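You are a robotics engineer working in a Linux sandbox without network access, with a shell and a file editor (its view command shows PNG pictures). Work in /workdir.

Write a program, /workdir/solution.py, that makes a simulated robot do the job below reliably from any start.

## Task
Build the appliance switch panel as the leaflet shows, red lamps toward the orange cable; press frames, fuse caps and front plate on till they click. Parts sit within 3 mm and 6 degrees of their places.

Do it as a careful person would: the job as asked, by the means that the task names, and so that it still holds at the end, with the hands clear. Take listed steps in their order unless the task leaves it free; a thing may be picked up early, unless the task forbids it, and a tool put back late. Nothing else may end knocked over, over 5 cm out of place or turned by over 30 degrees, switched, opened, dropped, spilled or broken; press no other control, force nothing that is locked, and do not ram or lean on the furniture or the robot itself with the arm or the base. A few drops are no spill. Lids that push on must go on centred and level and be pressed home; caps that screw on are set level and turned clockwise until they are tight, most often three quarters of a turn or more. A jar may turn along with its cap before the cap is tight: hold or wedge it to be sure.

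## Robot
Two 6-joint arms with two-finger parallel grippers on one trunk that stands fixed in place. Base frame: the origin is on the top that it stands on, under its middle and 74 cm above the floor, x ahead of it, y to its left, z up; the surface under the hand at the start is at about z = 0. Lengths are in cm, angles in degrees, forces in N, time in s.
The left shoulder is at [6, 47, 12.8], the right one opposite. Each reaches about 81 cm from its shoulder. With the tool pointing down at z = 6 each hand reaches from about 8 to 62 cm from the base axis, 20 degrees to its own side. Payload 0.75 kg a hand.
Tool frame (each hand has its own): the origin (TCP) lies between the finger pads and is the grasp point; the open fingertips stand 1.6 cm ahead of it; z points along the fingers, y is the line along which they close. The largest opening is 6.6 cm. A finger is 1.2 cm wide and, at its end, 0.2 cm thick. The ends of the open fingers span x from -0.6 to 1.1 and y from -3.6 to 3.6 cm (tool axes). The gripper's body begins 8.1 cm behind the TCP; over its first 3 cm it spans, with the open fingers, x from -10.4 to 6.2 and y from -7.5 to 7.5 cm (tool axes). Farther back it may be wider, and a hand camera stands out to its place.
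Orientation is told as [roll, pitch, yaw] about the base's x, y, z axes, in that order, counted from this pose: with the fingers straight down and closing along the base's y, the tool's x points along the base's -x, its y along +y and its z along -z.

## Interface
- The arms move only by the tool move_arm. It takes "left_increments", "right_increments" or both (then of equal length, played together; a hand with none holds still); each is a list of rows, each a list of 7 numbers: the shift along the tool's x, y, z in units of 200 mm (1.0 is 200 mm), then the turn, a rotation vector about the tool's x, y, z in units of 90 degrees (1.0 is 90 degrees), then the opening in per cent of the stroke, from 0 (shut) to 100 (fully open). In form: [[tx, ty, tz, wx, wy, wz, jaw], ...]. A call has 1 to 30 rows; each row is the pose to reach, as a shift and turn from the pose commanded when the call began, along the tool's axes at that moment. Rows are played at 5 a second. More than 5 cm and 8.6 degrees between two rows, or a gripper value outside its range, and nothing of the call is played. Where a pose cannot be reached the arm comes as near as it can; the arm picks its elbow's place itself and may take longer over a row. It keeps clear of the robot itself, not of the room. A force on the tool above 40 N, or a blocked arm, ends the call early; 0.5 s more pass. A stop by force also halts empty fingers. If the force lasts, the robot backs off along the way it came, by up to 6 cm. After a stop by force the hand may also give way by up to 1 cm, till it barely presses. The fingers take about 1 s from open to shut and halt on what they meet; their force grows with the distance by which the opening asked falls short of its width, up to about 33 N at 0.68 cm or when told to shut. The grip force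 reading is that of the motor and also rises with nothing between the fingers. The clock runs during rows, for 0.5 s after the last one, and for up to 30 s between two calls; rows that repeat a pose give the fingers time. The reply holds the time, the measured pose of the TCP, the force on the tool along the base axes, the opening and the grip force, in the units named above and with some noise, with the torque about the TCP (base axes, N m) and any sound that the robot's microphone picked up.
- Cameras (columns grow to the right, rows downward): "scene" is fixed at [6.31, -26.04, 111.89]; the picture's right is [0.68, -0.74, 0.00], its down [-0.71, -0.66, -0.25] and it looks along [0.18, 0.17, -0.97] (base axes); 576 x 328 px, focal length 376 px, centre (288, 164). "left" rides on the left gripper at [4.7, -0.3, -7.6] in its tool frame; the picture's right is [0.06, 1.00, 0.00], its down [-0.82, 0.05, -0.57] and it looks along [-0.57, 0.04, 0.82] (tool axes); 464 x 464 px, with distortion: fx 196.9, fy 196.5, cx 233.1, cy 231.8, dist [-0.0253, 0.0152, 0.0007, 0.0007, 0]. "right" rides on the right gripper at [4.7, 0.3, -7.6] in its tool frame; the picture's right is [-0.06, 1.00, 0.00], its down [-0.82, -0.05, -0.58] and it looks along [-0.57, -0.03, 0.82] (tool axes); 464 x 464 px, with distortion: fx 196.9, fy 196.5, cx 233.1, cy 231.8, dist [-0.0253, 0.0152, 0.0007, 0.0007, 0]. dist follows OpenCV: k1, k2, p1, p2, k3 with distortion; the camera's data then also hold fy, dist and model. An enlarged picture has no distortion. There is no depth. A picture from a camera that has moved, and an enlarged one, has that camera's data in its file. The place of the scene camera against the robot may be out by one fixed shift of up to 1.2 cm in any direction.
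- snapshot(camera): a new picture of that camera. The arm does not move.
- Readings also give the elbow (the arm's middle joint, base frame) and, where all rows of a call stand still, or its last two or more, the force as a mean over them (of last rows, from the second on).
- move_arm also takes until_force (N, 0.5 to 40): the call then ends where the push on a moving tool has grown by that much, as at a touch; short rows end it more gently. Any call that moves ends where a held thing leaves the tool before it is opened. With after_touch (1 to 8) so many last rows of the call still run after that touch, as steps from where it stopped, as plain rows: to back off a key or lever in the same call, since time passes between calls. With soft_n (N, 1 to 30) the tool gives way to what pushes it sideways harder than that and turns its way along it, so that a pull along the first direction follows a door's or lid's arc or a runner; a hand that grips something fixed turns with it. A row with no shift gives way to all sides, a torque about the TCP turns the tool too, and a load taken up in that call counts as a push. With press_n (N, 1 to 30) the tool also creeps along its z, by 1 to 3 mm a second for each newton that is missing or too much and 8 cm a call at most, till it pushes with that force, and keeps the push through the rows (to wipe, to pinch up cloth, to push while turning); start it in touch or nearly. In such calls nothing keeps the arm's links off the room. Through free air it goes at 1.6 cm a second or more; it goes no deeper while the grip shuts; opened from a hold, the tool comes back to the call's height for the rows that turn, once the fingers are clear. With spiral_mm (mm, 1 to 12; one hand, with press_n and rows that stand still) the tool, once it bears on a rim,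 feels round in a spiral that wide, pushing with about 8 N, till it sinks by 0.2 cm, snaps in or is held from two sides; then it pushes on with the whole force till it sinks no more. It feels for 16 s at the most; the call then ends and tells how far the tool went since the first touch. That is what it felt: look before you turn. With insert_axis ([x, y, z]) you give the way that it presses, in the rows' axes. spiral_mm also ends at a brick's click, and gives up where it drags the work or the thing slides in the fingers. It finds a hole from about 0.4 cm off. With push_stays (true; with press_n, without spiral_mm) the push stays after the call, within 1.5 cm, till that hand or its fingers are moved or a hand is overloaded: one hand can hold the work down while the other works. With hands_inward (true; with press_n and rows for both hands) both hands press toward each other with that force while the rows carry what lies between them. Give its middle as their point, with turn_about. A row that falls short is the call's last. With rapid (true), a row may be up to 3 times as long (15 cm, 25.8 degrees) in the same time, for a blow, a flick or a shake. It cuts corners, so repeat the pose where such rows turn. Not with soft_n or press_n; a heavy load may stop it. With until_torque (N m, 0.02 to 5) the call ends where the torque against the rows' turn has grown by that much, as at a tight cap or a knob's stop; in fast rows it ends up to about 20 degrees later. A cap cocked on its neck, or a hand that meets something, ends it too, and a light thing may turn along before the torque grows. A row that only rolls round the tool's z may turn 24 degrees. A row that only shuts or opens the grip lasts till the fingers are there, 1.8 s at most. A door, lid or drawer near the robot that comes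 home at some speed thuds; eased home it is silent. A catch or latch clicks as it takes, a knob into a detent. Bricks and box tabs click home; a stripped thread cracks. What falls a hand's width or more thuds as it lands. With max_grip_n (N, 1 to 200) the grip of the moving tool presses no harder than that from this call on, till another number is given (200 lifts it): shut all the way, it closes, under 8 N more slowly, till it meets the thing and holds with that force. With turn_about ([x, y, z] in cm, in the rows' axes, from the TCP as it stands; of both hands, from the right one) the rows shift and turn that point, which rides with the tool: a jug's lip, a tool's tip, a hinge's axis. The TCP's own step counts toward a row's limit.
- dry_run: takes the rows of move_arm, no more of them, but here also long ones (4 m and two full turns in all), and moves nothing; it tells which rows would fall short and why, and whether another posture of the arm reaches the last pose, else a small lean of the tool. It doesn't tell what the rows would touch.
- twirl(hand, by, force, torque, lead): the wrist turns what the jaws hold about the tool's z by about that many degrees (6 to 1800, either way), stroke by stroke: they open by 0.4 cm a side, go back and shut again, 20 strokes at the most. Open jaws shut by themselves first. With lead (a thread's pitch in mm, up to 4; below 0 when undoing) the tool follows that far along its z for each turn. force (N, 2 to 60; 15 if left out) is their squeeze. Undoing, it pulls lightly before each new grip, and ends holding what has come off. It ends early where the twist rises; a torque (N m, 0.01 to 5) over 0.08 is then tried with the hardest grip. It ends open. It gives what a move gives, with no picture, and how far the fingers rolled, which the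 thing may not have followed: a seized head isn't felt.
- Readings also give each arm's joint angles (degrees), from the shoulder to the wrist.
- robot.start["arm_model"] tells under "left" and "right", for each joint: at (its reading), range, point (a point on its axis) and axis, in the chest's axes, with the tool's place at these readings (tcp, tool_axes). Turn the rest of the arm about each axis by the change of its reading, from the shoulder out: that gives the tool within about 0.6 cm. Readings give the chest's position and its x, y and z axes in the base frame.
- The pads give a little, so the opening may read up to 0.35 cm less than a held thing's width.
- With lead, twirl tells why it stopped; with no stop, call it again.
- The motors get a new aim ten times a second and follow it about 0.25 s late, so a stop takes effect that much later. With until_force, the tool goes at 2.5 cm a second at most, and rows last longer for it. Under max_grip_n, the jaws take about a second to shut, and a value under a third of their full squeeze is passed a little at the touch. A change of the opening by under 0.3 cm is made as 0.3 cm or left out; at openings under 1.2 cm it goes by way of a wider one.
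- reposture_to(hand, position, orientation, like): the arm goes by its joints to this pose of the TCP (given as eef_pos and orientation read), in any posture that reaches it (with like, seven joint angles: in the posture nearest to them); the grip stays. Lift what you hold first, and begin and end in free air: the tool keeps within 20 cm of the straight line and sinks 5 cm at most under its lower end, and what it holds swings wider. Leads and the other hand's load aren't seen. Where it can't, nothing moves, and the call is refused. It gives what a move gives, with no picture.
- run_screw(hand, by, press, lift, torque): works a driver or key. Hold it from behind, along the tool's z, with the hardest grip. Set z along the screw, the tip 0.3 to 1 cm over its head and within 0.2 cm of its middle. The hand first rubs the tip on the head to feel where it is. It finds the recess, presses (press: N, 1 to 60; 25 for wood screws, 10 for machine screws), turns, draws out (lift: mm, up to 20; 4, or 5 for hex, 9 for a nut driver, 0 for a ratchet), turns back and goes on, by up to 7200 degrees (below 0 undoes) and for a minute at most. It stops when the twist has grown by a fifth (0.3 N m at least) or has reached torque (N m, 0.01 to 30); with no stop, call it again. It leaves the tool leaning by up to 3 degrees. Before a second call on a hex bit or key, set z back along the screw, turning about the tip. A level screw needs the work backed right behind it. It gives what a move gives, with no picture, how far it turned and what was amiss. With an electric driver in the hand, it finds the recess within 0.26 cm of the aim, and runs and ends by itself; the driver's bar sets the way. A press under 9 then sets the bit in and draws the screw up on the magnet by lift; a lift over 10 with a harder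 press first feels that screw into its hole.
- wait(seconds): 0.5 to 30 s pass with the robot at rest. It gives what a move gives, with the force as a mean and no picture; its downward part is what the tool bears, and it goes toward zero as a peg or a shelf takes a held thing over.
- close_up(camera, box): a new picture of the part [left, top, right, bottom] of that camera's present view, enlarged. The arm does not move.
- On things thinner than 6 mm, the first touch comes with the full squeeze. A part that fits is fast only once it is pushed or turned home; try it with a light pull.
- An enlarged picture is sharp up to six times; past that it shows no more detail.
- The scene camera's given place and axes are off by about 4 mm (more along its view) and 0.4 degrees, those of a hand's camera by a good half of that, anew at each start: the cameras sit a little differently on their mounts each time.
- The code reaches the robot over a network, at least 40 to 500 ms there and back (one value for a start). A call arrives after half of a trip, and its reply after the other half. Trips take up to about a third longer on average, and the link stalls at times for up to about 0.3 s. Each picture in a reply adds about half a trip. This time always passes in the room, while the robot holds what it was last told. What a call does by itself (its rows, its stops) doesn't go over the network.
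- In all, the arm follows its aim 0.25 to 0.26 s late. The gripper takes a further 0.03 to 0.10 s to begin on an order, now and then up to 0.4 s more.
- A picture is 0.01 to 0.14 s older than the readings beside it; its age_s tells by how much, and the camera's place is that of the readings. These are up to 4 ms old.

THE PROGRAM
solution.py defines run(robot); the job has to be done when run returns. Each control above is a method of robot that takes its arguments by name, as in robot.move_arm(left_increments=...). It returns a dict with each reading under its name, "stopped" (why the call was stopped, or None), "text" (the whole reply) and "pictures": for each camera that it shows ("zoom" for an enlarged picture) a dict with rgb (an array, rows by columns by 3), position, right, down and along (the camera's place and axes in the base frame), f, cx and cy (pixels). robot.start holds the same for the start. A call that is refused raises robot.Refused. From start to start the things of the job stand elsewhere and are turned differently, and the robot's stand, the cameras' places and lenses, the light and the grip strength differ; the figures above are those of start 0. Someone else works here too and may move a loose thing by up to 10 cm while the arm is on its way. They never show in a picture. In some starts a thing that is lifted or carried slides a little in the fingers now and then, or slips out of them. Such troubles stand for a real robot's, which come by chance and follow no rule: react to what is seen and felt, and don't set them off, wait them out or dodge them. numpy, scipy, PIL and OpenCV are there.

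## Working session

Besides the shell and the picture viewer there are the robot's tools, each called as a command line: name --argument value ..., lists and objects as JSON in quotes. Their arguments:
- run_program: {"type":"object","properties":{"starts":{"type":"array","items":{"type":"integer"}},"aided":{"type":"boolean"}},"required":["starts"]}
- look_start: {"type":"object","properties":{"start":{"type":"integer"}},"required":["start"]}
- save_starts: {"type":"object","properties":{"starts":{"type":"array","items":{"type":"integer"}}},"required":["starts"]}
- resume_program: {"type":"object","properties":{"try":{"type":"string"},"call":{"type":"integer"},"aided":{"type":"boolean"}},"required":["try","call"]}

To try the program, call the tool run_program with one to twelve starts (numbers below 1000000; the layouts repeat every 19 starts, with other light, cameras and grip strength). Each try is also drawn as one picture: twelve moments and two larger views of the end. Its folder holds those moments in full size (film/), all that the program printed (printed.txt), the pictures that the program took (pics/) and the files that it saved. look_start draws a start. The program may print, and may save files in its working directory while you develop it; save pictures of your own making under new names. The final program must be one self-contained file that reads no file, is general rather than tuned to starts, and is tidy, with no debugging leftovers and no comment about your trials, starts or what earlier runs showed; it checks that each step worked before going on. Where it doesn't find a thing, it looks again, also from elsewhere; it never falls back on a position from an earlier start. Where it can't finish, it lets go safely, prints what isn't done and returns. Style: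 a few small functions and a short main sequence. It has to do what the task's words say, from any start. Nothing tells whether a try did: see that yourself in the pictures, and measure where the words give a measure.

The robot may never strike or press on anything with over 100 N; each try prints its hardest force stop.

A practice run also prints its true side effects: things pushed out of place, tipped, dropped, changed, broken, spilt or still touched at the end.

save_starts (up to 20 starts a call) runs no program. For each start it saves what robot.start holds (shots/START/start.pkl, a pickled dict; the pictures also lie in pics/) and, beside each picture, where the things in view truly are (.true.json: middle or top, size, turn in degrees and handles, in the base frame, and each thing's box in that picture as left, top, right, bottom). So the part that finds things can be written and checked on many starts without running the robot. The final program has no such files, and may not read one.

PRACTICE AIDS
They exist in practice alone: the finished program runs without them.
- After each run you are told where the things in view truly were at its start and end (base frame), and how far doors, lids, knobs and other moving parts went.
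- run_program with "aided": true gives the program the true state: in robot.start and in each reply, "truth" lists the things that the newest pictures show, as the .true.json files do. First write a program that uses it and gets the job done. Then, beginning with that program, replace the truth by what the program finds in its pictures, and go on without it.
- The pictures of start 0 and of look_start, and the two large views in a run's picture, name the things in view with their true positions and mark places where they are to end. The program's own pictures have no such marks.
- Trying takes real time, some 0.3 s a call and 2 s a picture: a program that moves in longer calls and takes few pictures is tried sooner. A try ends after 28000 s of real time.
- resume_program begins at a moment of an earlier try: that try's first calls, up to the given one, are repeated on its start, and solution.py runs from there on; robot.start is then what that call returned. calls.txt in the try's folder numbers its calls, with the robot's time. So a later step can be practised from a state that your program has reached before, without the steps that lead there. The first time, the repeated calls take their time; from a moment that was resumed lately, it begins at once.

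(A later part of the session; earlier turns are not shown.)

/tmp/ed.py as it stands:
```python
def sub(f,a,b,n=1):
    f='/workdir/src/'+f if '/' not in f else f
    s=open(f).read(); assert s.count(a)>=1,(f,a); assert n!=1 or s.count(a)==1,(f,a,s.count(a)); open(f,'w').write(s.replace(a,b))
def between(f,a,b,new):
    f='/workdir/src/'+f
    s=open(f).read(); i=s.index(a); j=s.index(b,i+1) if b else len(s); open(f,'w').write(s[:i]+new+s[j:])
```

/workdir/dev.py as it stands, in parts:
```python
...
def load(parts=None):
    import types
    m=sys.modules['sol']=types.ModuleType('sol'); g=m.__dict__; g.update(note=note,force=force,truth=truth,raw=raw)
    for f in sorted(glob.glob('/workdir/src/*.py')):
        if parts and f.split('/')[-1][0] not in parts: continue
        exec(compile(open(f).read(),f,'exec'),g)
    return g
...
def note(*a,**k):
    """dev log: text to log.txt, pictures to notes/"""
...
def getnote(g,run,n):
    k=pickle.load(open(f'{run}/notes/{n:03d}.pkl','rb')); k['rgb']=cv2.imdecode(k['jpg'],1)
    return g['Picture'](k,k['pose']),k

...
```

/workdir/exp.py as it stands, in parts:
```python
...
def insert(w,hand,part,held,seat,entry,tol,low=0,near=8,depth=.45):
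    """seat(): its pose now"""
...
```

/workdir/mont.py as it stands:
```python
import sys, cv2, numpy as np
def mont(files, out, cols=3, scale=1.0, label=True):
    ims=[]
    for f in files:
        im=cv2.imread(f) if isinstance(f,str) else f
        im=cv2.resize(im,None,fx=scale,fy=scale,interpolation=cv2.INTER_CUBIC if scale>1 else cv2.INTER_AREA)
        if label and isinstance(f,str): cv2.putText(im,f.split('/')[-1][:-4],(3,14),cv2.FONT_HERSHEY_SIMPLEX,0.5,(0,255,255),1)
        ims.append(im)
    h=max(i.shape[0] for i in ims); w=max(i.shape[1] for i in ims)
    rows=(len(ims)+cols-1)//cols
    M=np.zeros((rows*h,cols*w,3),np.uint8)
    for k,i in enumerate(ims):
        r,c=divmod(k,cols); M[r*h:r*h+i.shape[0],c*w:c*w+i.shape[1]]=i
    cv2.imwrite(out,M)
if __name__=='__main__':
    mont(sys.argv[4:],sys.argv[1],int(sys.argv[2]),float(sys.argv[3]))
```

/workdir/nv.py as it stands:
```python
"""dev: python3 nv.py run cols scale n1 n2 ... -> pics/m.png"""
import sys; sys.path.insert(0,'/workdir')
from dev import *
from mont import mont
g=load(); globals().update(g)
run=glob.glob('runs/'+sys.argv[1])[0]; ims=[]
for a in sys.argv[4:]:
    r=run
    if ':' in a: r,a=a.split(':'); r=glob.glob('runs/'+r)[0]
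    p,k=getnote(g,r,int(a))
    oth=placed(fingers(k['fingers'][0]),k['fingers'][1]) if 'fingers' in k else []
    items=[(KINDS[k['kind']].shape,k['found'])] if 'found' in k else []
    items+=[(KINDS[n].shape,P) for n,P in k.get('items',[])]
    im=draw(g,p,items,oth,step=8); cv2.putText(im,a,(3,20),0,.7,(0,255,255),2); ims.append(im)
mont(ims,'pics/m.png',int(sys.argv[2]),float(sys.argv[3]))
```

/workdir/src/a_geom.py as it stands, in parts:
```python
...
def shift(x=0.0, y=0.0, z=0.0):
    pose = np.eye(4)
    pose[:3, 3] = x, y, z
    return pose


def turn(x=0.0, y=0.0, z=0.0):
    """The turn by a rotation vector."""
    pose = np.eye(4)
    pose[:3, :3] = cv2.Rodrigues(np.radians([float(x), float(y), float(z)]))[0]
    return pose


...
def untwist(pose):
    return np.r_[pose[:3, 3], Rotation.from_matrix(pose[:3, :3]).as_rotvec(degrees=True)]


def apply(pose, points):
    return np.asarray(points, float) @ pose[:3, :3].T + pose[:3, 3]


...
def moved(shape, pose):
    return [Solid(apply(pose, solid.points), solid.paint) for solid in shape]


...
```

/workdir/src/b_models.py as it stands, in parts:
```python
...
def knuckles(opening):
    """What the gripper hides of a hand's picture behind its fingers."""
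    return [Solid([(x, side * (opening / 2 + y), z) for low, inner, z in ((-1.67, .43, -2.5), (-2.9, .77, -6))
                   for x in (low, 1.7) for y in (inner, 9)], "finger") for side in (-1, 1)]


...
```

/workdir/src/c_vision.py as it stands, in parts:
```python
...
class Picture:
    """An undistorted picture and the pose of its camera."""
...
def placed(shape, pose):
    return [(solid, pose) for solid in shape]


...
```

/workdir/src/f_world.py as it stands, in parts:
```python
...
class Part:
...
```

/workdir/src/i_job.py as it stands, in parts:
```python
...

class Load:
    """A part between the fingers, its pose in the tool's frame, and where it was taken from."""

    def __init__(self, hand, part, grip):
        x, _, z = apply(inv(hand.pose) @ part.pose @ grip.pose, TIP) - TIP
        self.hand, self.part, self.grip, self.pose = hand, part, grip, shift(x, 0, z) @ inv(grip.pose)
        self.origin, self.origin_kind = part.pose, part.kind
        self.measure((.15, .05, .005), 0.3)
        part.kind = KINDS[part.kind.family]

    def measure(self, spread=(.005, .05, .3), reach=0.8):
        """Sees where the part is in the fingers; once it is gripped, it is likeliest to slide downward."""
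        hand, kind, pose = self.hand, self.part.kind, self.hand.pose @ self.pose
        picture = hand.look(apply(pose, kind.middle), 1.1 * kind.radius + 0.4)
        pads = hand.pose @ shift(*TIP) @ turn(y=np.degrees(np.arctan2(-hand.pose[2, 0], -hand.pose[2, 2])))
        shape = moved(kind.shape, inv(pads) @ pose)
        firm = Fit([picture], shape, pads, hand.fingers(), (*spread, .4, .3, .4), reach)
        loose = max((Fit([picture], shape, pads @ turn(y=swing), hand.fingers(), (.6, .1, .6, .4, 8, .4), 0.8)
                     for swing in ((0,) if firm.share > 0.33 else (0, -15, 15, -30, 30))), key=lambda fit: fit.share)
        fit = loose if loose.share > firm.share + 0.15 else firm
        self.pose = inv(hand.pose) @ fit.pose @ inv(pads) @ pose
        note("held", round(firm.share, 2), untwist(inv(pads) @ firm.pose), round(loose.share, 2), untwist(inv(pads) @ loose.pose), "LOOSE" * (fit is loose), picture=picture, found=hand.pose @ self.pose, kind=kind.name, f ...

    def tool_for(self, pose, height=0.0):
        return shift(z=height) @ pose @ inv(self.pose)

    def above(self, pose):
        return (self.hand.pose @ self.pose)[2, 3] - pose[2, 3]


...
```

```bash
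cd /workdir; cat > sm.sh <<'E'
for r in runs/$1_*; do echo "== ${r#runs/} $(grep -c '^PLAN' $r/log.txt) plans"; awk '/^PLAN/{p=$0} /^(MISHAP|STUCK|CRASH|DONE|click False|miss )|LOOSE|AWAY|heard: (pop|thud)|stopped.*force/{print substr(p,6,34) " | " substr($0,1,150)} /^missing \[.+\]/' $r/log.txt | sed 's/  */ /g'; done
E
sh sm.sh 027
```

```text
== 027_start19 16 plans
brown fuse at x -3, y 3.81 in the | held 0.27 [-0. 0.01 -0.18 0.02 -0.08 0. ] 0.6 [-0.1 0.01 0.16 0.04 -1.29 -0.01] LOOSE #127
red fuse at x -3, y 1.27 in the bo | held 0.31 [-0. 0. -0.15 -0.02 -0.12 0.01] 0.6 [-0.08 0. 0.13 0.1 -1.04 0. ] LOOSE #136
brown fuse at x -3, y -1.27 in the | held 0.23 [-0. -0. -0.02 0.19 -0.04 -0. ] 0.67 [-0.23 0.05 0.5 0.09 -0.83 -0.01] LOOSE #144
brown fuse at x -3, y -1.27 in the | MISHAP it does not lie in its seat
brown fuse at x -3, y -1.27 in the | STUCK brown fuse at x -3, y -1.27 in the box no part for it could be found and reached
== 027_start20 20 plans
black switch at x 3, y -1.27 in th | held 0.5 [-0. 0.01 0.08 -0.04 -0.31 -0.04] 0.71 [-0.06 -0.01 0.24 0.26 2.28 0.05] LOOSE #71
brown fuse at x -3, y 3.81 in the | held 0.42 [ 0.03 0.03 -0. -0.02 0.11 0. ] 0.65 [-0.23 -0. 0.38 -0.12 7.46 0.01] LOOSE #118
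red fuse at x -3, y 1.27 in the bo | held 0.52 [ 0.02 -0.01 0. 0.01 -0.03 -0.02] 0.73 [-0.3 -0.04 0.46 0.1 6.51 -0.01] LOOSE #127
brown fuse at x -3, y -1.27 in the | held 0.35 [-0. -0.02 -0.17 0.03 -0.07 0.03] 0.55 [-0.18 -0.05 0.26 0.04 -0.78 -0.02] LOOSE #136
red fuse at x -3, y -3.81 in the b | held 0.51 [-0. -0. -0.23 0.14 -0.17 -0. ] 0.69 [ 0.07 -0. -0.25 0.2 -2.35 -0.01] LOOSE #144
red fuse at x -3, y -3.81 in the b | held 0.52 [-0. 0. -0. -0.08 0.12 -0.01] 0.68 [-0.15 -0.02 0.39 -0.31 0.93 0.01] LOOSE #145
cap at x -3, y 3.81 in the box [ 2 | held 0.29 [ 0. 0. 0. -0.02 -0.02 0.02] 0.53 [-0.24 -0.02 0.28 0.08 7.97 -0. ] LOOSE #151
cap at x -3, y -1.27 in the box [ | held 0.3 [ 0.03 0.01 0. -0.06 -0.14 -0.01] 0.54 [-0.21 -0.02 0.39 -0.17 10.22 0.05] LOOSE #169
plate at x 0, y 0 in the box [ 45. | DONE
== 027_start21 21 plans
frame at x -3, y 0 in the box [45. | seated frame 0.31 [-0.02 -0.01 0.09 -0.07 -0.55 -0.16] 0.4 [-0.83 0.19 0.13 -1.48 0.59 -0.19] AWAY #51
black switch at x 3, y -1.27 in th | held 0.44 [-0. -0.01 0.07 0.45 -0.25 -0.06] 0.6 [-0.04 -0.02 0.26 -0.07 2.69 -0.02] LOOSE #75
brown fuse at x -3, y 3.81 in the | held 0.4 [-0. -0.06 -0.17 0.15 -0.21 -0.02] 0.57 [-0.33 -0.11 0.39 -0.3 0.84 0.01] LOOSE #123
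brown fuse at x -3, y -1.27 in the | held 0.27 [-0.03 -0.01 -0. -0.05 0.03 0.01] 0.54 [-0.25 -0.04 0.44 -0.01 7.19 0.01] LOOSE #139
cap at x -3, y 3.81 in the box [ 2 | held 0.45 [-0. -0. 0. -0.01 -0.07 -0. ] 0.69 [-0.12 -0.01 0.14 0.11 4.57 -0.01] LOOSE #156
cap at x -3, y 1.27 in the box [ 2 | held 0.33 [-0.01 -0.04 0. 0.07 -0.02 0.01] 0.6 [-0.15 -0.05 0.17 -0.05 5.27 0.01] LOOSE #164
cap at x -3, y -1.27 in the box [ | held 0.35 [-0. 0. 0.06 0.11 -0.05 -0.01] 0.5 [ 0.1 0.01 -0.14 0.07 -6.53 -0. ] LOOSE #174
cap at x -3, y -3.81 in the box [ | held 0.3 [ 0.03 -0.03 0. -0. -0.03 -0.01] 0.53 [-0.27 -0.05 0.41 -0.07 11.99 0.04] LOOSE #180
cap at x -3, y -3.81 in the box [ | seated cap 0.61 [-0.02 -0.06 0.04 -1.7 -1.07 0.57] 0.7 [-0.04 0.02 0.23 -4.91 0.42 0.62] AWAY #185
plate at x 0, y 0 in the box [ 45. | DONE
== 027_start22 20 plans
brown fuse at x -3, y 3.81 in the | held 0.38 [-0. -0.07 -0.16 0.09 -0.16 0.01] 0.63 [-0.23 -0.1 0.29 -0.03 -0.68 -0. ] LOOSE #120
red fuse at x -3, y 1.27 in the bo | held 0.33 [ 0. 0.04 0. -0.05 -0.04 0. ] 0.54 [-0.21 0.02 0.33 -0.05 5.74 0.03] LOOSE #128
red fuse at x -3, y 1.27 in the bo | held 0.38 [-0. -0.03 -0.28 -0.25 -0.01 0.04] 0.59 [ 0.02 -0.06 -0.03 -0.29 -6.09 0.04] LOOSE #129
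brown fuse at x -3, y -1.27 in the | held 0.27 [-0.01 0.07 0. -0.02 -0.02 0. ] 0.44 [-0.22 0.06 0.41 -0. 6.42 0.01] LOOSE #136
red fuse at x -3, y -3.81 in the b | held 0.3 [-0.02 -0.02 -0. -0.05 0.05 -0.02] 0.58 [-0.11 -0.09 0.26 -0.1 6.66 -0.01] LOOSE #144
red fuse at x -3, y -3.81 in the b | held 0.26 [-0. 0. 0. -0.31 -0.03 0.03] 0.47 [ 0. 0.06 0.03 -0.17 2.44 0.03] LOOSE #145
cap at x -3, y 3.81 in the box [ 2 | held 0.42 [-0. -0.01 0. 0.1 -0.03 -0.01] 0.59 [-0.11 -0.02 0.13 -0.07 1.95 0. ] LOOSE #153
cap at x -3, y 3.81 in the box [ 2 | seated cap 0.56 [ 0.03 0.02 0.06 -0.16 -0.04 0.77] 0.66 [0. 0.03 0.13 0.7 2.18 0.43] AWAY #157
cap at x -3, y 1.27 in the box [ 2 | seated cap 0.55 [ 0.02 -0.06 0.01 0.09 0.06 0.04] 0.67 [ 0.04 -0.1 0.03 -2.11 -1.26 -2. ] AWAY #166
cap at x -3, y -3.81 in the box [ | held 0.36 [-0.03 -0.03 0. -0.02 -0.02 -0.01] 0.55 [-0.09 -0.03 0.12 0.08 -0.46 0.03] LOOSE #179
plate at x 0, y 0 in the box [ 45. | DONE
== 027_start23 21 plans
brown fuse at x -3, y 3.81 in the | held 0.45 [-0. 0.03 -0.21 0.21 -0.03 0.04] 0.63 [-0.1 0.03 0. 0.06 -1.7 -0.01] LOOSE #125
red fuse at x -3, y 1.27 in the bo | held 0.37 [ 0.04 0.01 0. -0.04 0.01 0.01] 0.55 [-0.18 0. 0.25 -0.05 8.95 -0. ] LOOSE #133
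red fuse at x -3, y 1.27 in the bo | seated fuse 0.54 [-0.02 0.02 0.05 -0.34 0.19 -0.09] 0.66 [-0.36 0.07 -0.35 -2.1 0.29 -3.28] AWAY #138
brown fuse at x -3, y -1.27 in the | held 0.35 [ 0.02 0.06 -0. -0.04 0.01 0.02] 0.57 [-0.15 0.05 0.19 -0.13 5.57 0. ] LOOSE #143
brown fuse at x -3, y -1.27 in the | held 0.25 [ 0. 0.01 -0.37 -0.12 0.09 0.03] 0.57 [-0.1 -0.02 0.09 -0.12 -6.42 0.02] LOOSE #144
red fuse at x -3, y -3.81 in the b | held 0.39 [ 0.01 -0.03 0. 0.01 -0.04 -0.01] 0.54 [-0.12 -0.04 0.18 0.15 4.86 0. ] LOOSE #151
red fuse at x -3, y -3.81 in the b | held 0.3 [ 0. 0.04 0.03 0.09 0.02 -0.02] 0.68 [-0.08 0.04 0.1 0.26 -4.96 -0.02] LOOSE #152
cap at x -3, y 3.81 in the box [28 | held 0.37 [-0. 0. -0. -0.07 -0.05 -0.03] 0.6 [-0.14 0.01 0.1 -0.03 2.58 0.02] LOOSE #160
cap at x -3, y 1.27 in the box [ 2 | held 0.31 [-0.07 0.01 0. -0.02 0.01 -0. ] 0.52 [-0.15 0.01 0.08 0.01 3.91 -0. ] LOOSE #168
cap at x -3, y 1.27 in the box [ 2 | seated cap 0.6 [ 0.02 -0.04 0. -0.77 -0.93 -0.27] 0.69 [ 0.02 -0.04 0.06 -2.52 -2.37 1.23] AWAY #173
cap at x -3, y -1.27 in the box [ | seated cap 0.51 [-0.02 0.02 -0.02 0.14 0.17 0.02] 0.6 [ 0.01 -0.01 0. -0.96 -1.07 -3.21] AWAY #182
cap at x -3, y -3.81 in the box [ | held 0.29 [-0.05 0.02 -0. -0.07 0.02 -0. ] 0.56 [-0. 0.01 -0.08 -0.09 2.67 0.02] LOOSE #186
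plate at x 0, y 0 in the box [ 45. | DONE
== 027_start25 20 plans
yellow switch at x 3, y -3.81 in t | held 0.21 [ 0.1 0.02 0. 0.08 -0.4 -0.04] 0.54 [-0.11 0. 0.07 -0.02 -0.97 -0.16] LOOSE #74
brown fuse at x -3, y 3.81 in the | held 0.38 [ 0.03 -0.01 -0. -0.09 0.04 0. ] 0.54 [-0.21 0. 0.34 -0.01 6.36 -0. ] LOOSE #114
brown fuse at x -3, y 3.81 in the | held 0.29 [-0. 0.01 0.01 0.08 0. -0.02] 0.6 [ 0.03 0.01 -0.02 0.01 -7.65 -0.02] LOOSE #115
red fuse at x -3, y 1.27 in the bo | held 0.41 [-0. -0.06 -0.12 -0.11 -0.05 -0. ] 0.58 [-0.26 -0.06 0.26 0.11 -0.38 0.03] LOOSE #124
brown fuse at x -3, y -1.27 in the | held 0.36 [-0. -0.07 -0.17 0.03 -0.05 -0.01] 0.6 [-0.17 -0.09 0.17 -0.25 -1.49 0.01] LOOSE #132
cap at x -3, y 3.81 in the box [27 | held 0.25 [-0.05 -0.01 -0. -0.01 0.01 0.01] 0.56 [-0.34 0. 0.32 -0.02 6.5 0.02] LOOSE #147
cap at x -3, y 1.27 in the box [ 2 | held 0.35 [-0. 0. 0. 0.11 -0.03 -0. ] 0.54 [-0.09 -0. 0.08 -0.02 3.57 -0. ] LOOSE #157
cap at x -3, y -1.27 in the box [ | held 0.43 [-0.01 -0.03 0. 0.04 -0.09 0. ] 0.6 [-0.14 -0.03 0.13 0.01 4.33 -0.01] LOOSE #165
cap at x -3, y -3.81 in the box [ | held 0.32 [-0.05 -0.03 0. -0.05 -0.02 -0.01] 0.6 [-0.24 -0.03 0.21 -0.03 6.71 0. ] LOOSE #174
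plate at x 0, y 0 in the box [ 45. | DONE
== 027_start27 22 plans
frame at x -3, y 0 in the box [45. | held 0.57 [-0. -0.01 0.08 -0.01 0.28 0.06] 0.8 [ 0.03 -0.01 0.15 -0.07 3.54 0.06] LOOSE #56
black switch at x 3, y -1.27 in th | held 0.45 [-0. -0. 0.05 0.07 -0.28 0.05] 0.62 [-0.05 -0.01 0.2 -0.28 2.48 -0.05] LOOSE #86
brown fuse at x -3, y 3.81 in the | held 0.35 [-0. 0. -0.24 -0. -0. -0. ] 0.56 [-0.04 -0. -0.05 -0.26 -3.65 0.02] LOOSE #134
red fuse at x -3, y 1.27 in the bo | held 0.29 [ 0.02 -0.01 -0. 0.03 0.06 0. ] 0.58 [-0.24 -0.04 0.37 -0.07 8.25 -0.01] LOOSE #142
red fuse at x -3, y 1.27 in the bo | held 0.31 [ 0. -0. 0. -0.21 0.02 0.04] 0.62 [ 0.01 0.01 -0.01 0.03 -7.13 0.02] LOOSE #143
brown fuse at x -3, y -1.27 in the | held 0.33 [-0. -0. -0. 0.05 0.06 -0.01] 0.52 [-0.19 -0.02 0.38 0.01 4.57 -0.01] LOOSE #150
brown fuse at x -3, y -1.27 in the | held 0.31 [-0. -0.02 -0.41 -0.49 -0.03 0.07] 0.65 [ 0. -0.02 -0. -0.06 -5.24 0. ] LOOSE #151
red fuse at x -3, y -3.81 in the b | held 0.35 [-0. -0.05 -0.18 0.14 -0.05 -0.02] 0.65 [-0.19 -0.08 0.32 0.04 -0.99 -0.02] LOOSE #159
cap at x -3, y 3.81 in the box [ 2 | MISHAP it is not where it was seen
cap at x -3, y 3.81 in the box [ 3 | held 0.34 [ 0.02 -0.02 0. -0.08 -0.03 -0.03] 0.57 [-0.18 -0.03 0.22 0.06 4.99 -0.03] LOOSE #169
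cap at x -3, y 3.81 in the box [ 3 | seated cap 0.54 [ 0.01 0.04 0.01 -0.15 -0.07 0.04] 0.7 [-0.04 0.07 0.03 1.01 2.13 -2.54] AWAY #174
cap at x -3, y 1.27 in the box [ 2 | held 0.3 [-0.03 -0.02 0. -0.06 -0.03 -0.01] 0.58 [-0.22 -0.03 0.23 0.03 4.96 -0. ] LOOSE #178
cap at x -3, y -1.27 in the box [ | held 0.26 [-0.05 -0.02 0. 0.05 -0.17 -0. ] 0.48 [-0.32 -0.04 0.5 -0.11 13.06 0.03] LOOSE #187
plate at x 0, y 0 in the box [ 46. | DONE
== 027_start30 23 plans
yellow switch at x 3, y -3.81 in t | held 0.46 [-0. 0. 0.02 0.04 -0.24 -0.01] 0.61 [-0.09 -0.02 0.19 0.42 5.29 0.12] LOOSE #82
yellow switch at x 3, y -3.81 in t | MISHAP it is not where it was seen
fuse module at x -3, y 3.81 in the | seated fuse module 0.59 [-0.05 0. -0.01 0.59 0.13 0.14] 0.68 [-0.05 0.05 -0.05 1.2 0.01 0.06] AWAY #107
brown fuse at x -3, y 3.81 in the | held 0.37 [-0. -0.03 -0.21 0.2 -0.18 0. ] 0.63 [-0.06 -0.05 0.04 0.02 -1.16 -0.01] LOOSE #135
red fuse at x -3, y 1.27 in the bo | held 0.37 [ 0.01 -0.03 -0. 0. 0.33 0. ] 0.57 [-0.14 -0.04 0.42 0.09 2.28 -0. ] LOOSE #143
red fuse at x -3, y 1.27 in the bo | held 0.37 [-0. 0.01 -0.24 0.07 -0.03 -0. ] 0.57 [ 0.12 0.01 -0.33 -0.03 -3.38 0.02] LOOSE #144
red fuse at x -3, y -3.81 in the b | held 0.27 [-0. -0. -0.22 0.17 0.01 -0.02] 0.62 [-0.06 -0.01 0.07 0.01 -2.21 -0.01] LOOSE #160
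cap at x -3, y -3.81 in the box [ | held 0.31 [-0.01 -0.02 0. -0.12 -0.06 0.03] 0.56 [-0.36 -0.04 0.78 0.02 17.26 0. ] LOOSE #194
plate at x 0, y 0 in the box [ 44. | DONE
== 027_start33 20 plans
black switch at x 3, y -1.27 in th | held 0.43 [ 0.02 0.01 -0. 0.24 -0.06 -0.19] 0.73 [-0.03 -0.01 0.25 0.2 3.2 -0.23] LOOSE #72
yellow switch at x 3, y -3.81 in t | held 0.43 [ 0.07 -0. -0. 0.13 -0.37 0.08] 0.59 [ 0.02 -0.01 0.17 -0.3 -0.34 -0.04] LOOSE #80
fuse module at x -3, y 3.81 in the | held 0.23 [0. 0.05 0.88 0.02 0.05 0.46] 0.55 [ 0.05 -0. 0.29 -0.21 3.99 0.39] LOOSE #90
brown fuse at x -3, y 3.81 in the | held 0.48 [ 0.04 0.02 0. -0.07 0. 0. ] 0.69 [-0.2 0.01 0.38 -0.11 5.77 0.02] LOOSE #120
red fuse at x -3, y 1.27 in the bo | held 0.48 [ 0.02 -0.01 -0. 0.03 0.06 -0.01] 0.69 [-0.28 -0.03 0.42 0.03 6.65 0. ] LOOSE #129
brown fuse at x -3, y -1.27 in the | held 0.28 [-0. -0.04 -0.22 -0.02 -0.04 0. ] 0.63 [-0.2 -0.05 0.29 0.01 -1.84 -0. ] LOOSE #138
cap at x -3, y 3.81 in the box [ 2 | held 0.29 [-0. 0.01 -0. 0.01 -0.03 -0.01] 0.59 [-0.16 -0. 0.19 0. 5.51 -0. ] LOOSE #154
cap at x -3, y -3.81 in the box [ | held 0.3 [ 0.04 0. 0. -0.11 -0. 0. ] 0.67 [-0.31 -0.02 0.76 0. 16.22 0.01] LOOSE #180
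plate at x 0, y 0 in the box [ 45. | DONE
== 027_start35 21 plans
black switch at x 3, y -1.27 in th | held 0.42 [-0. 0. -0.01 -0.09 -0.04 -0. ] 0.62 [-0.36 0.07 0.04 -0.23 -1.08 0.15] LOOSE #77
black switch at x 3, y -1.27 in th | held 0.33 [ 0. 0. -0.01 -0.01 0.15 0.06] 0.54 [-0.04 -0.03 -0.18 0.2 -0.22 -0.25] LOOSE #78
black switch at x 3, y -1.27 in th | held 0.5 [-0. 0.01 0.02 -0.18 -0.21 -0.04] 0.68 [-0.06 -0.02 0.2 0.09 3.33 0.03] LOOSE #82
black switch at x 3, y -1.27 in th | held 0.31 [ 0. -0.01 0.6 0.04 0.09 -0.02] 0.59 [0.08 0.02 0.11 0.2 4.86 0.13] LOOSE #83
brown fuse at x -3, y 3.81 in the | held 0.51 [-0.01 -0.01 -0. 0. 0.07 -0.01] 0.71 [-0.24 -0.01 0.34 0.08 5.25 -0.01] LOOSE #129
red fuse at x -3, y 1.27 in the bo | held 0.46 [-0. 0.03 0. -0.12 -0.03 0.02] 0.64 [-0.23 0.02 0.36 -0.09 5.36 0.01] LOOSE #138
red fuse at x -3, y 1.27 in the bo | held 0.43 [-0. -0.02 -0.21 -0.21 -0.03 0.05] 0.66 [ 0.05 -0.02 -0.06 -0.27 -5.1 0.05] LOOSE #139
brown fuse at x -3, y -1.27 in the | held 0.43 [-0. 0.01 -0.16 -0.06 -0.02 0.02] 0.61 [-0.2 0.01 0.36 -0.02 -0.75 0.01] LOOSE #147
red fuse at x -3, y -3.81 in the b | held 0.31 [-0.04 0. -0. -0.02 0.03 -0. ] 0.5 [-0.24 -0.01 0.45 0.01 10.06 -0.01] LOOSE #154
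red fuse at x -3, y -3.81 in the b | held 0.29 [ 0. -0. -0. 0.15 0.03 -0.03] 0.48 [ 0.06 -0. -0.09 0.06 1.4 -0.02] LOOSE #155
cap at x -3, y 3.81 in the box [ 2 | held 0.34 [-0. -0. 0. 0.02 -0.05 -0. ] 0.52 [-0.17 -0. 0.18 0.02 3.42 -0. ] LOOSE #162
cap at x -3, y 1.27 in the box [ 2 | held 0.31 [ 0.01 -0. 0. 0.05 -0.01 -0. ] 0.6 [-0.26 -0.01 0.29 0.02 6.91 0. ] LOOSE #171
cap at x -3, y 1.27 in the box [ 2 | seated cap 0.52 [ 0.09 -0.01 0.06 0.12 0.29 -0.55] 0.7 [ 0.05 0.02 0.1 1.55 3.11 -2.48] AWAY #176
plate at x 0, y 0 in the box [ 45. | DONE
== 027_start36 21 plans
brown fuse at x -3, y 3.81 in the | held 0.32 [-0.02 -0.02 0. 0.08 0.02 -0.01] 0.53 [-0.2 -0.04 0.49 -0.09 2.72 0. ] LOOSE #120
brown fuse at x -3, y 3.81 in the | held 0.33 [-0. 0. -0.4 -0.29 -0.23 0.01] 0.6 [ 0.01 0. -0.01 0.03 -3.91 0. ] LOOSE #121
red fuse at x -3, y 1.27 in the bo | held 0.32 [-0. -0.01 -0.18 -0.1 -0.17 0.01] 0.56 [-0.05 -0.02 0.05 -0.02 -1.67 -0. ] LOOSE #130
brown fuse at x -3, y -1.27 in the | held 0.32 [-0. -0.03 -0.2 0.15 -0.06 -0.02] 0.56 [-0.07 -0.04 0.09 -0.06 -1.75 -0.01] LOOSE #138
red fuse at x -3, y -3.81 in the b | held 0.22 [-0. 0. -0.38 -0.26 0.06 -0. ] 0.56 [-0.1 -0.01 0.14 -0.13 -2.82 -0. ] LOOSE #146
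cap at x -3, y 3.81 in the box [ 2 | held 0.32 [-0. -0.02 0. -0.01 -0.13 -0.02] 0.62 [-0.31 -0.04 0.75 0.23 17.61 -0.07] LOOSE #153
cap at x -3, y -1.27 in the box [ | held 0.3 [-0. 0. 0.07 -0.01 -0.04 0.03] 0.48 [-0.34 -0.02 0.82 0.06 22.3 -0.02] LOOSE #173
plate at x 0, y 0 in the box [ 45. | DONE
== 027_start37 21 plans
brown fuse at x -3, y 3.81 in the | held 0.36 [-0. -0.03 -0.22 -0.25 -0.13 0. ] 0.65 [-0.09 -0.04 0.14 -0.24 -1.98 -0.01] LOOSE #127
red fuse at x -3, y 1.27 in the bo | held 0.37 [-0. -0.05 -0.13 -0.09 -0.03 0.01] 0.64 [-0.08 -0.06 0.13 -0.13 -0.87 0.03] LOOSE #136
brown fuse at x -3, y -1.27 in the | held 0.47 [-0. -0.02 -0.18 -0.09 -0.17 0.01] 0.64 [-0.03 -0.03 -0.03 -0.21 -1.14 0. ] LOOSE #144
red fuse at x -3, y -3.81 in the b | held 0.37 [-0. -0.03 -0.23 0.06 -0.11 0. ] 0.61 [-0.08 -0.04 0.07 -0.4 -1.69 0.02] LOOSE #152
plate at x 0, y 0 in the box [ 44. | DONE
```

```bash
cd /workdir && awk '/^PLAN brown fuse at x -3, y -1.27/{p=1} p' runs/027_start19/log.txt | cut -c1-190 | head -24; python3 nv.py 027_start19 4 0.55 143 144 145 147 027_start36:153 027_start36:173 027_start36:120 027_start36:121
```

```text
PLAN brown fuse at x -3, y -1.27 in the box [ 23.41 -28.82   2.96] right 0 0.6 0.72 True [-3.   -1.27  0.9 ]
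recognise racked fuse [ 23.4  -28.82   2.99] 1 1 0.82 0.76 #141
colour 0.17
recognise racked fuse [ 23.4  -28.77   2.93] 3 -21 0.70 0.63 #142
shut 0.47 [-0.07 -0.02 -0.15]
held 0.39 [ 0.   -0.06  0.   -0.   -0.01  0.01] 0.37 [-0.17 -0.    0.45 -0.01  0.21  0.  ]  #143
held 0.23 [-0.   -0.   -0.02  0.19 -0.04 -0.  ] 0.67 [-0.23  0.05  0.5   0.09 -0.83 -0.01] LOOSE #144
held 0.61 [-0.    0.   -0.    0.01 -0.    0.01] 0.5 [ 0.16  0.   -0.36 -0.08 -0.76 -0.  ]  #145
panel [np.float64(0.5), np.float64(0.49)] 1742 [ 0.01  0.06  0.01 -0.1   0.06  0.23] #146
over [-0.01  0.07  1.97 -0.22  0.1  -0.16] [ 0.7  0.4 -1.1]
peck [-0.12 -0.03  0.98] [-1.9 -3.8  4.2]
down [0.04 0.21 0.95] [1.8 1.5 9.4]
  [444] move_arm spiral 657.6 | the right tool went since the first touch: [-0.1, 0.4, -0.46]
felt [-0.02  0.65  0.5 ] [ 1.  -1.2  4.5]
panel [np.float64(0.59), np.float64(0.59)] 1855 [-0.05 -0.11 -0.   -0.01 -0.   -0.18] #147
seated fuse 0.19 [-0.01 -0.09 -0.03  0.73 -0.23  0.06] 0.16 [ 0.14  0.07  1.01 -3.05  1.67  0.37]  #148
   truth [ 30.76 -10.54   8.77] [('fuse module', [30.6, -10.4, 7.1], 90.0, 0)]
panel [np.float64(0.67), np.float64(0.67)] 1769 [ 0.04 -0.02 -0.02  0.11  0.19  0.05] #149
seated fuse 0.25 [-0.    0.01  0.   -0.06 -0.02  0.02] 0.12 [ 0.65  0.37 -0.02  0.8   0.92 -0.31]  #150
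   truth [ 30.81 -10.57   8.75] [('fuse module', [30.6, -10.4, 7.1], 90.0, 0)]
panel [np.float64(0.67), np.float64(0.67)] 1868 [-0.02 -0.    0.01  0.06 -0.12  0.05] #151
seated fuse 0.39 [-0.03  0.02  0.   -0.23 -0.32 -0.02] 0.1 [-0.09  0.69  0.15 -3.13 -1.17 -0.05]  #152
   truth [ 30.79 -10.57   8.75] [('fuse module', [30.6, -10.4, 7.1], 90.0, 0)]
MISHAP it does not lie in its seat
```

View /workdir/pics/m.png

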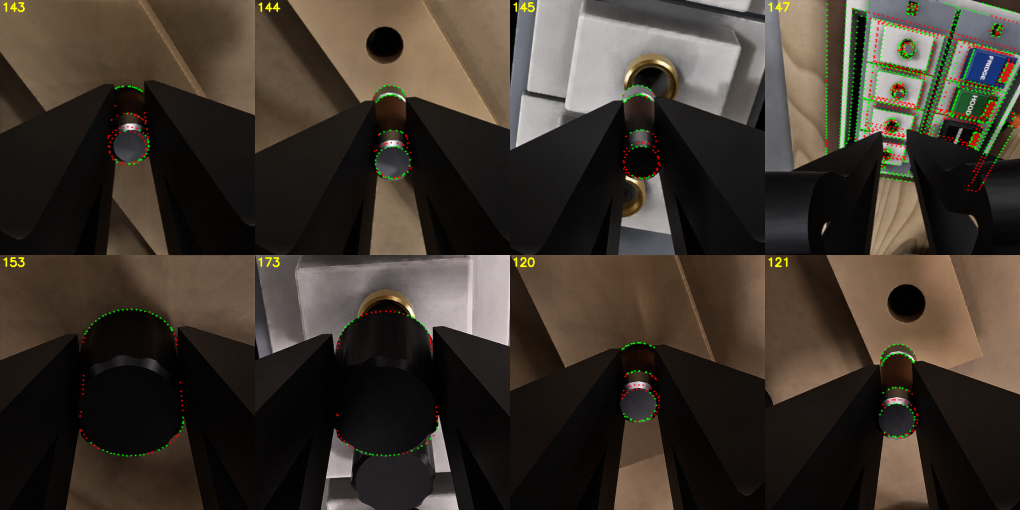

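```bash
cd /workdir && cat > held.py <<'E'
"""dev: refit the in-hand pictures with the present Load.measure; compare with where the part went in"""
import sys; sys.path.insert(0,'/workdir')
from dev import *
import re
g=load(); globals().update({k:v for k,v in g.items() if k[0]!='_'}); cv2.setNumThreads(1)
out=[]; g['note']=lambda *a,**k: out.append(a)
def seqs(pat,kinds):
    for run in sorted(glob.glob('runs/'+pat)):
        cur=None
        for l in open(run+'/log.txt'):
            if l.startswith('PLAN'):
                if cur and cur['n']: yield cur
                cur=dict(run=run,n=[],end=None,first=None,plan=l) if any(k+' at' in l for k in kinds) else None
            if not cur: continue
            if l.startswith('held') and cur['end'] is None: cur['n'].append(int(l.split('#')[1]))
            if l.startswith(('down','felt')): cur['end']=np.array([float(x) for x in l.split('[')[1].split(']')[0].split()]); cur['first']=l[:4]
        if cur and cur['n']: yield cur
class FH:
    def look(s,point,radius):
        x,y,z=apply(inv(s.p.pose),point); half=np.clip(FOCAL*radius*norm([x,y,z])/z**2,39,230); f=FOCAL*232/half
        k=f/s.p.f
        if k>.97: return s.p
        return Picture(dict(rgb=(255*cv2.resize(s.p.rgb,None,fx=k,fy=k,interpolation=cv2.INTER_AREA)).astype(np.uint8),f=s.p.f*k,cx=s.p.centre[0]*k,cy=s.p.centre[1]*k),s.p.pose)
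    def fingers(s): return placed(fingers(s.opening-.1)+knuckles(s.opening),s.pose)
def replay(c):
    h=FH(); L=Load.__new__(Load); L.hand=h; rows=[]
    for i,n in enumerate(c['n']):
        h.p,k=getnote(g,c['run'],n); h.opening,h.pose=k['fingers']
        if i==0: L.pose=inv(h.pose)@k['before']; P0=L.pose
        L.part=Part(KINDS[k['kind']],None); out.clear()
        L.measure(True) if i==0 else L.measure()
        rows.append((n,out[0][1],'L' if 'LOOSE' in out[0] else ' ',(L.pose[:3,3]-P0[:3,3]),untwist(L.pose@inv(P0))[4]))
    err=None if c['end'] is None else h.pose[:3,:3].T@(c['end']*[1,1,0]+((h.pose@L.pose)[:3,3]-k['found'][:3,3])*[1,1,0])
    return rows,err,c['end'][2]+(h.pose@L.pose)[2,3]-k['found'][2,3] if err is not None else None
if __name__=='__main__':
    E=[];nl=0;S=[]
    for c in seqs(sys.argv[1],sys.argv[2].split(',')):
        rows,err,z=replay(c); nl+=sum(r[2]=='L' for r in rows); S+=[r[1] for r in rows]
        if err is not None: E.append([*err[:2],z])
        if len(sys.argv)>3 and (sys.argv[3]=='all' or any(r[2]=='L' for r in rows) or (err is not None and norm(err)>.25)): print(c['run'][14:],' | '.join(f'#{n} {s:.2f}{l}{d[0]:+.2f} {d[1]:+.2f} {d[2]:+.2f} {t:+.0f}' for n,s,l,d,t in rows),c['first'],err)
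    E=np.array(E); print(len(E),'loose',nl,'share',np.percentile(S,[2,10,50]),'median',np.median(E,0),'mad',np.median(np.abs(E-np.median(E,0)),0),'p90',np.percentile(np.abs(E),90,axis=0))
E
python3 - <<'E'
import sys; sys.path.insert(0,'/tmp')
from ed import *
f='i_job.py'
sub(f,"self.measure((.15, .05, .005), 0.3)","self.measure(fresh=True)")
between(f,'    def measure(','    def tool_for','''    def measure(self, fresh=False):
        """Sees where the part is in the fingers. One picture cannot tell how far off a small part is, so its height
        is trusted while it still stands where it was gripped, and later it is taken to slide only downward."""
        hand, kind, pose = self.hand, self.part.kind, self.hand.pose @ self.pose
        picture = hand.look(apply(pose, kind.middle), max(1.1 * kind.radius + 0.4, RMIN))
        pads = hand.pose @ shift(*TIP) @ turn(y=np.degrees(np.arctan2(-hand.pose[2, 0], -hand.pose[2, 2])))
        shape, small = moved(kind.shape, inv(pads) @ pose), kind.period == 1
        play, reach = ((.15, .05, .005), 0.3) if fresh else ((.005, .05, .3), 0.8)
        firm = Fit([picture], shape, pads, hand.fingers(), (*play, .4, .3 if fresh else TH, .4), reach)
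        loose = max((Fit([picture], shape, pads @ turn(y=swing), hand.fingers(),
                         (*(play if small else (.6, .1, .6)), .4, 8, .4), 0.8)
                     for swing in ((0,) if firm.share > 0.33 else (0, -15, 15, -30, 30))), key=lambda fit: fit.share)
        fit = loose if loose.share > firm.share + 0.15 else firm
        self.pose = inv(hand.pose) @ fit.pose @ inv(pads) @ pose
        note("held", round(firm.share, 2), untwist(inv(pads) @ firm.pose), round(loose.share, 2), untwist(inv(pads) @ loose.pose), "LOOSE" * (fit is loose), picture=picture, found=hand.pose @ self.pose, kind=kind.name, fingers=(hand.opening, hand.pose), before=pose)

''')
sub(f,'class Load:','import os; RMIN=float(os.environ.get("RMIN",3)); TH=float(os.environ.get("TH",1))\nclass Load:')
E
for k in fuse cap; do for v in "1 0.3" "1 2" "3 0.3" "3 2"; do set -- $v; (echo "$k $v $(RMIN=$1 TH=$2 python3 held.py '027*' $k)") & [ $2 = 2 ] && wait; done; done
```

```text
fuse 1 2 
fuse 1 0.3 
fuse 3 0.3 
fuse 3 2 
cap 1 2 
cap 1 0.3 
cap 3 2 
cap 3 0.3 Traceback (most recent call last):
  File "/workdir/held.py", line 38, in <module>
    rows,err,z=replay(c); nl+=sum(r[2]=='L' for r in rows); S+=[r[1] for r in rows]
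               ~~~~~~^^^
  File "/workdir/held.py", line 32, in replay
    rows.append((n,out[0][1],'L' if 'LOOSE' in out[0] else ' ',(L.pose[:3,3]-P0[:3,3]),untwist(L.pose@inv(P0))[4]))
                                    ^^^^^^^^^^^^^^^^^
ValueError: The truth value of an array with more than one element is ambiguous. Use a.any() or a.all()
Traceback (most recent call last):
  File "/workdir/held.py", line 38, in <module>
    rows,err,z=replay(c); nl+=sum(r[2]=='L' for r in rows); S+=[r[1] for r in rows]
               ~~~~~~^^^
  File "/workdir/held.py", line 32, in replay
    rows.append((n,out[0][1],'L' if 'LOOSE' in out[0] else ' ',(L.pose[:3,3]-P0[:3,3]),untwist(L.pose@inv(P0))[4]))
                                    ^^^^^^^^^^^^^^^^^
ValueError: The truth value of an array with more than one element is ambiguous. Use a.any() or a.all()
Traceback (most recent call last):
  File "/workdir/held.py", line 38, in <module>
    rows,err,z=replay(c); nl+=sum(r[2]=='L' for r in rows); S+=[r[1] for r in rows]
               ~~~~~~^^^
  File "/workdir/held.py", line 32, in replay
    rows.append((n,out[0][1],'L' if 'LOOSE' in out[0] else ' ',(L.pose[:3,3]-P0[:3,3]),untwist(L.pose@inv(P0))[4]))
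                                    ^^^^^^^^^^^^^^^^^
ValueError: The truth value of an array with more than one element is ambiguous. Use a.any() or a.all()
Traceback (most recent call last):
  File "/workdir/held.py", line 38, in <module>
    rows,err,z=replay(c); nl+=sum(r[2]=='L' for r in rows); S+=[r[1] for r in rows]
               ~~~~~~^^^
  File "/workdir/held.py", line 32, in replay
    rows.append((n,out[0][1],'L' if 'LOOSE' in out[0] else ' ',(L.pose[:3,3]-P0[:3,3]),untwist(L.pose@inv(P0))[4]))
                                    ^^^^^^^^^^^^^^^^^
ValueError: The truth value of an array with more than one element is ambiguous. Use a.any() or a.all()
Traceback (most recent call last):
Traceback (most recent call last):
  File "/workdir/held.py", line 38, in <module>
    rows,err,z=replay(c); nl+=sum(r[2]=='L' for r in rows); S+=[r[1] for r in rows]
               ~~~~~~^^^
  File "/workdir/held.py", line 32, in replay
    rows.append((n,out[0][1],'L' if 'LOOSE' in out[0] else ' ',(L.pose[:3,3]-P0[:3,3]),untwist(L.pose@inv(P0))[4]))
                                    ^^^^^^^^^^^^^^^^^
ValueError: The truth value of an array with more than one element is ambiguous. Use a.any() or a.all()
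  File "/workdir/held.py", line 38, in <module>
    rows,err,z=replay(c); nl+=sum(r[2]=='L' for r in rows); S+=[r[1] for r in rows]
               ~~~~~~^^^
  File "/workdir/held.py", line 32, in replay
    rows.append((n,out[0][1],'L' if 'LOOSE' in out[0] else ' ',(L.pose[:3,3]-P0[:3,3]),untwist(L.pose@inv(P0))[4]))
                                    ^^^^^^^^^^^^^^^^^
ValueError: The truth value of an array with more than one element is ambiguous. Use a.any() or a.all()
Traceback (most recent call last):
  File "/workdir/held.py", line 38, in <module>
    rows,err,z=replay(c); nl+=sum(r[2]=='L' for r in rows); S+=[r[1] for r in rows]
               ~~~~~~^^^
  File "/workdir/held.py", line 32, in replay
    rows.append((n,out[0][1],'L' if 'LOOSE' in out[0] else ' ',(L.pose[:3,3]-P0[:3,3]),untwist(L.pose@inv(P0))[4]))
                                    ^^^^^^^^^^^^^^^^^
ValueError: The truth value of an array with more than one element is ambiguous. Use a.any() or a.all()
Traceback (most recent call last):
  File "/workdir/held.py", line 38, in <module>
    rows,err,z=replay(c); nl+=sum(r[2]=='L' for r in rows); S+=[r[1] for r in rows]
               ~~~~~~^^^
  File "/workdir/held.py", line 32, in replay
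    rows.append((n,out[0][1],'L' if 'LOOSE' in out[0] else ' ',(L.pose[:3,3]-P0[:3,3]),untwist(L.pose@inv(P0))[4]))
                                    ^^^^^^^^^^^^^^^^^
ValueError: The truth value of an array with more than one element is ambiguous. Use a.any() or a.all()
```

```bash
cd /workdir && sed -i "s/'L' if 'LOOSE' in out\[0\] else ' '/'L' if out[0][5] else ' '/" held.py; for k in fuse cap; do for v in "1 0.3" "1 2" "3 0.3" "3 2"; do set -- $v; (echo "$k $v $(RMIN=$1 TH=$2 python3 held.py '027*' $k 2>&1 | tail -1)") & [ $2 = 2 ] && wait; done; done
```

```text
fuse 1 2 47 loose 9 share [0.27 0.33 0.5 ] median [ 0.06 -0.02  0.2 ] mad [0.09 0.04 0.12] p90 [0.28 0.09 0.42]
fuse 1 0.3 47 loose 28 share [0.25 0.31 0.42] median [ 0.06 -0.02  0.21] mad [0.09 0.04 0.12] p90 [0.27 0.09 0.42]
fuse 3 2 47 loose 8 share [0.34 0.39 0.53] median [ 0.05 -0.02  0.2 ] mad [0.13 0.04 0.12] p90 [0.31 0.09 0.55]
fuse 3 0.3 47 loose 25 share [0.32 0.36 0.47] median [ 0.06 -0.02  0.2 ] mad [0.11 0.04 0.12] p90 [0.29 0.09 0.55]
cap 1 2 44 loose 9 share [0.29 0.32 0.45] median [ 0.01 -0.01  0.12] mad [0.06 0.04 0.11] p90 [0.22 0.08 0.36]
cap 1 0.3 44 loose 15 share [0.27 0.3  0.42] median [ 0.02 -0.01  0.12] mad [0.05 0.04 0.11] p90 [0.23 0.08 0.36]
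cap 3 0.3 44 loose 17 share [0.28 0.36 0.48] median [ 0.02 -0.01  0.12] mad [0.05 0.04 0.11] p90 [0.22 0.09 0.37]
cap 3 2 44 loose 14 share [0.3  0.36 0.51] median [ 0.01 -0.01  0.11] mad [0.06 0.04 0.11] p90 [0.22 0.08 0.37]
```

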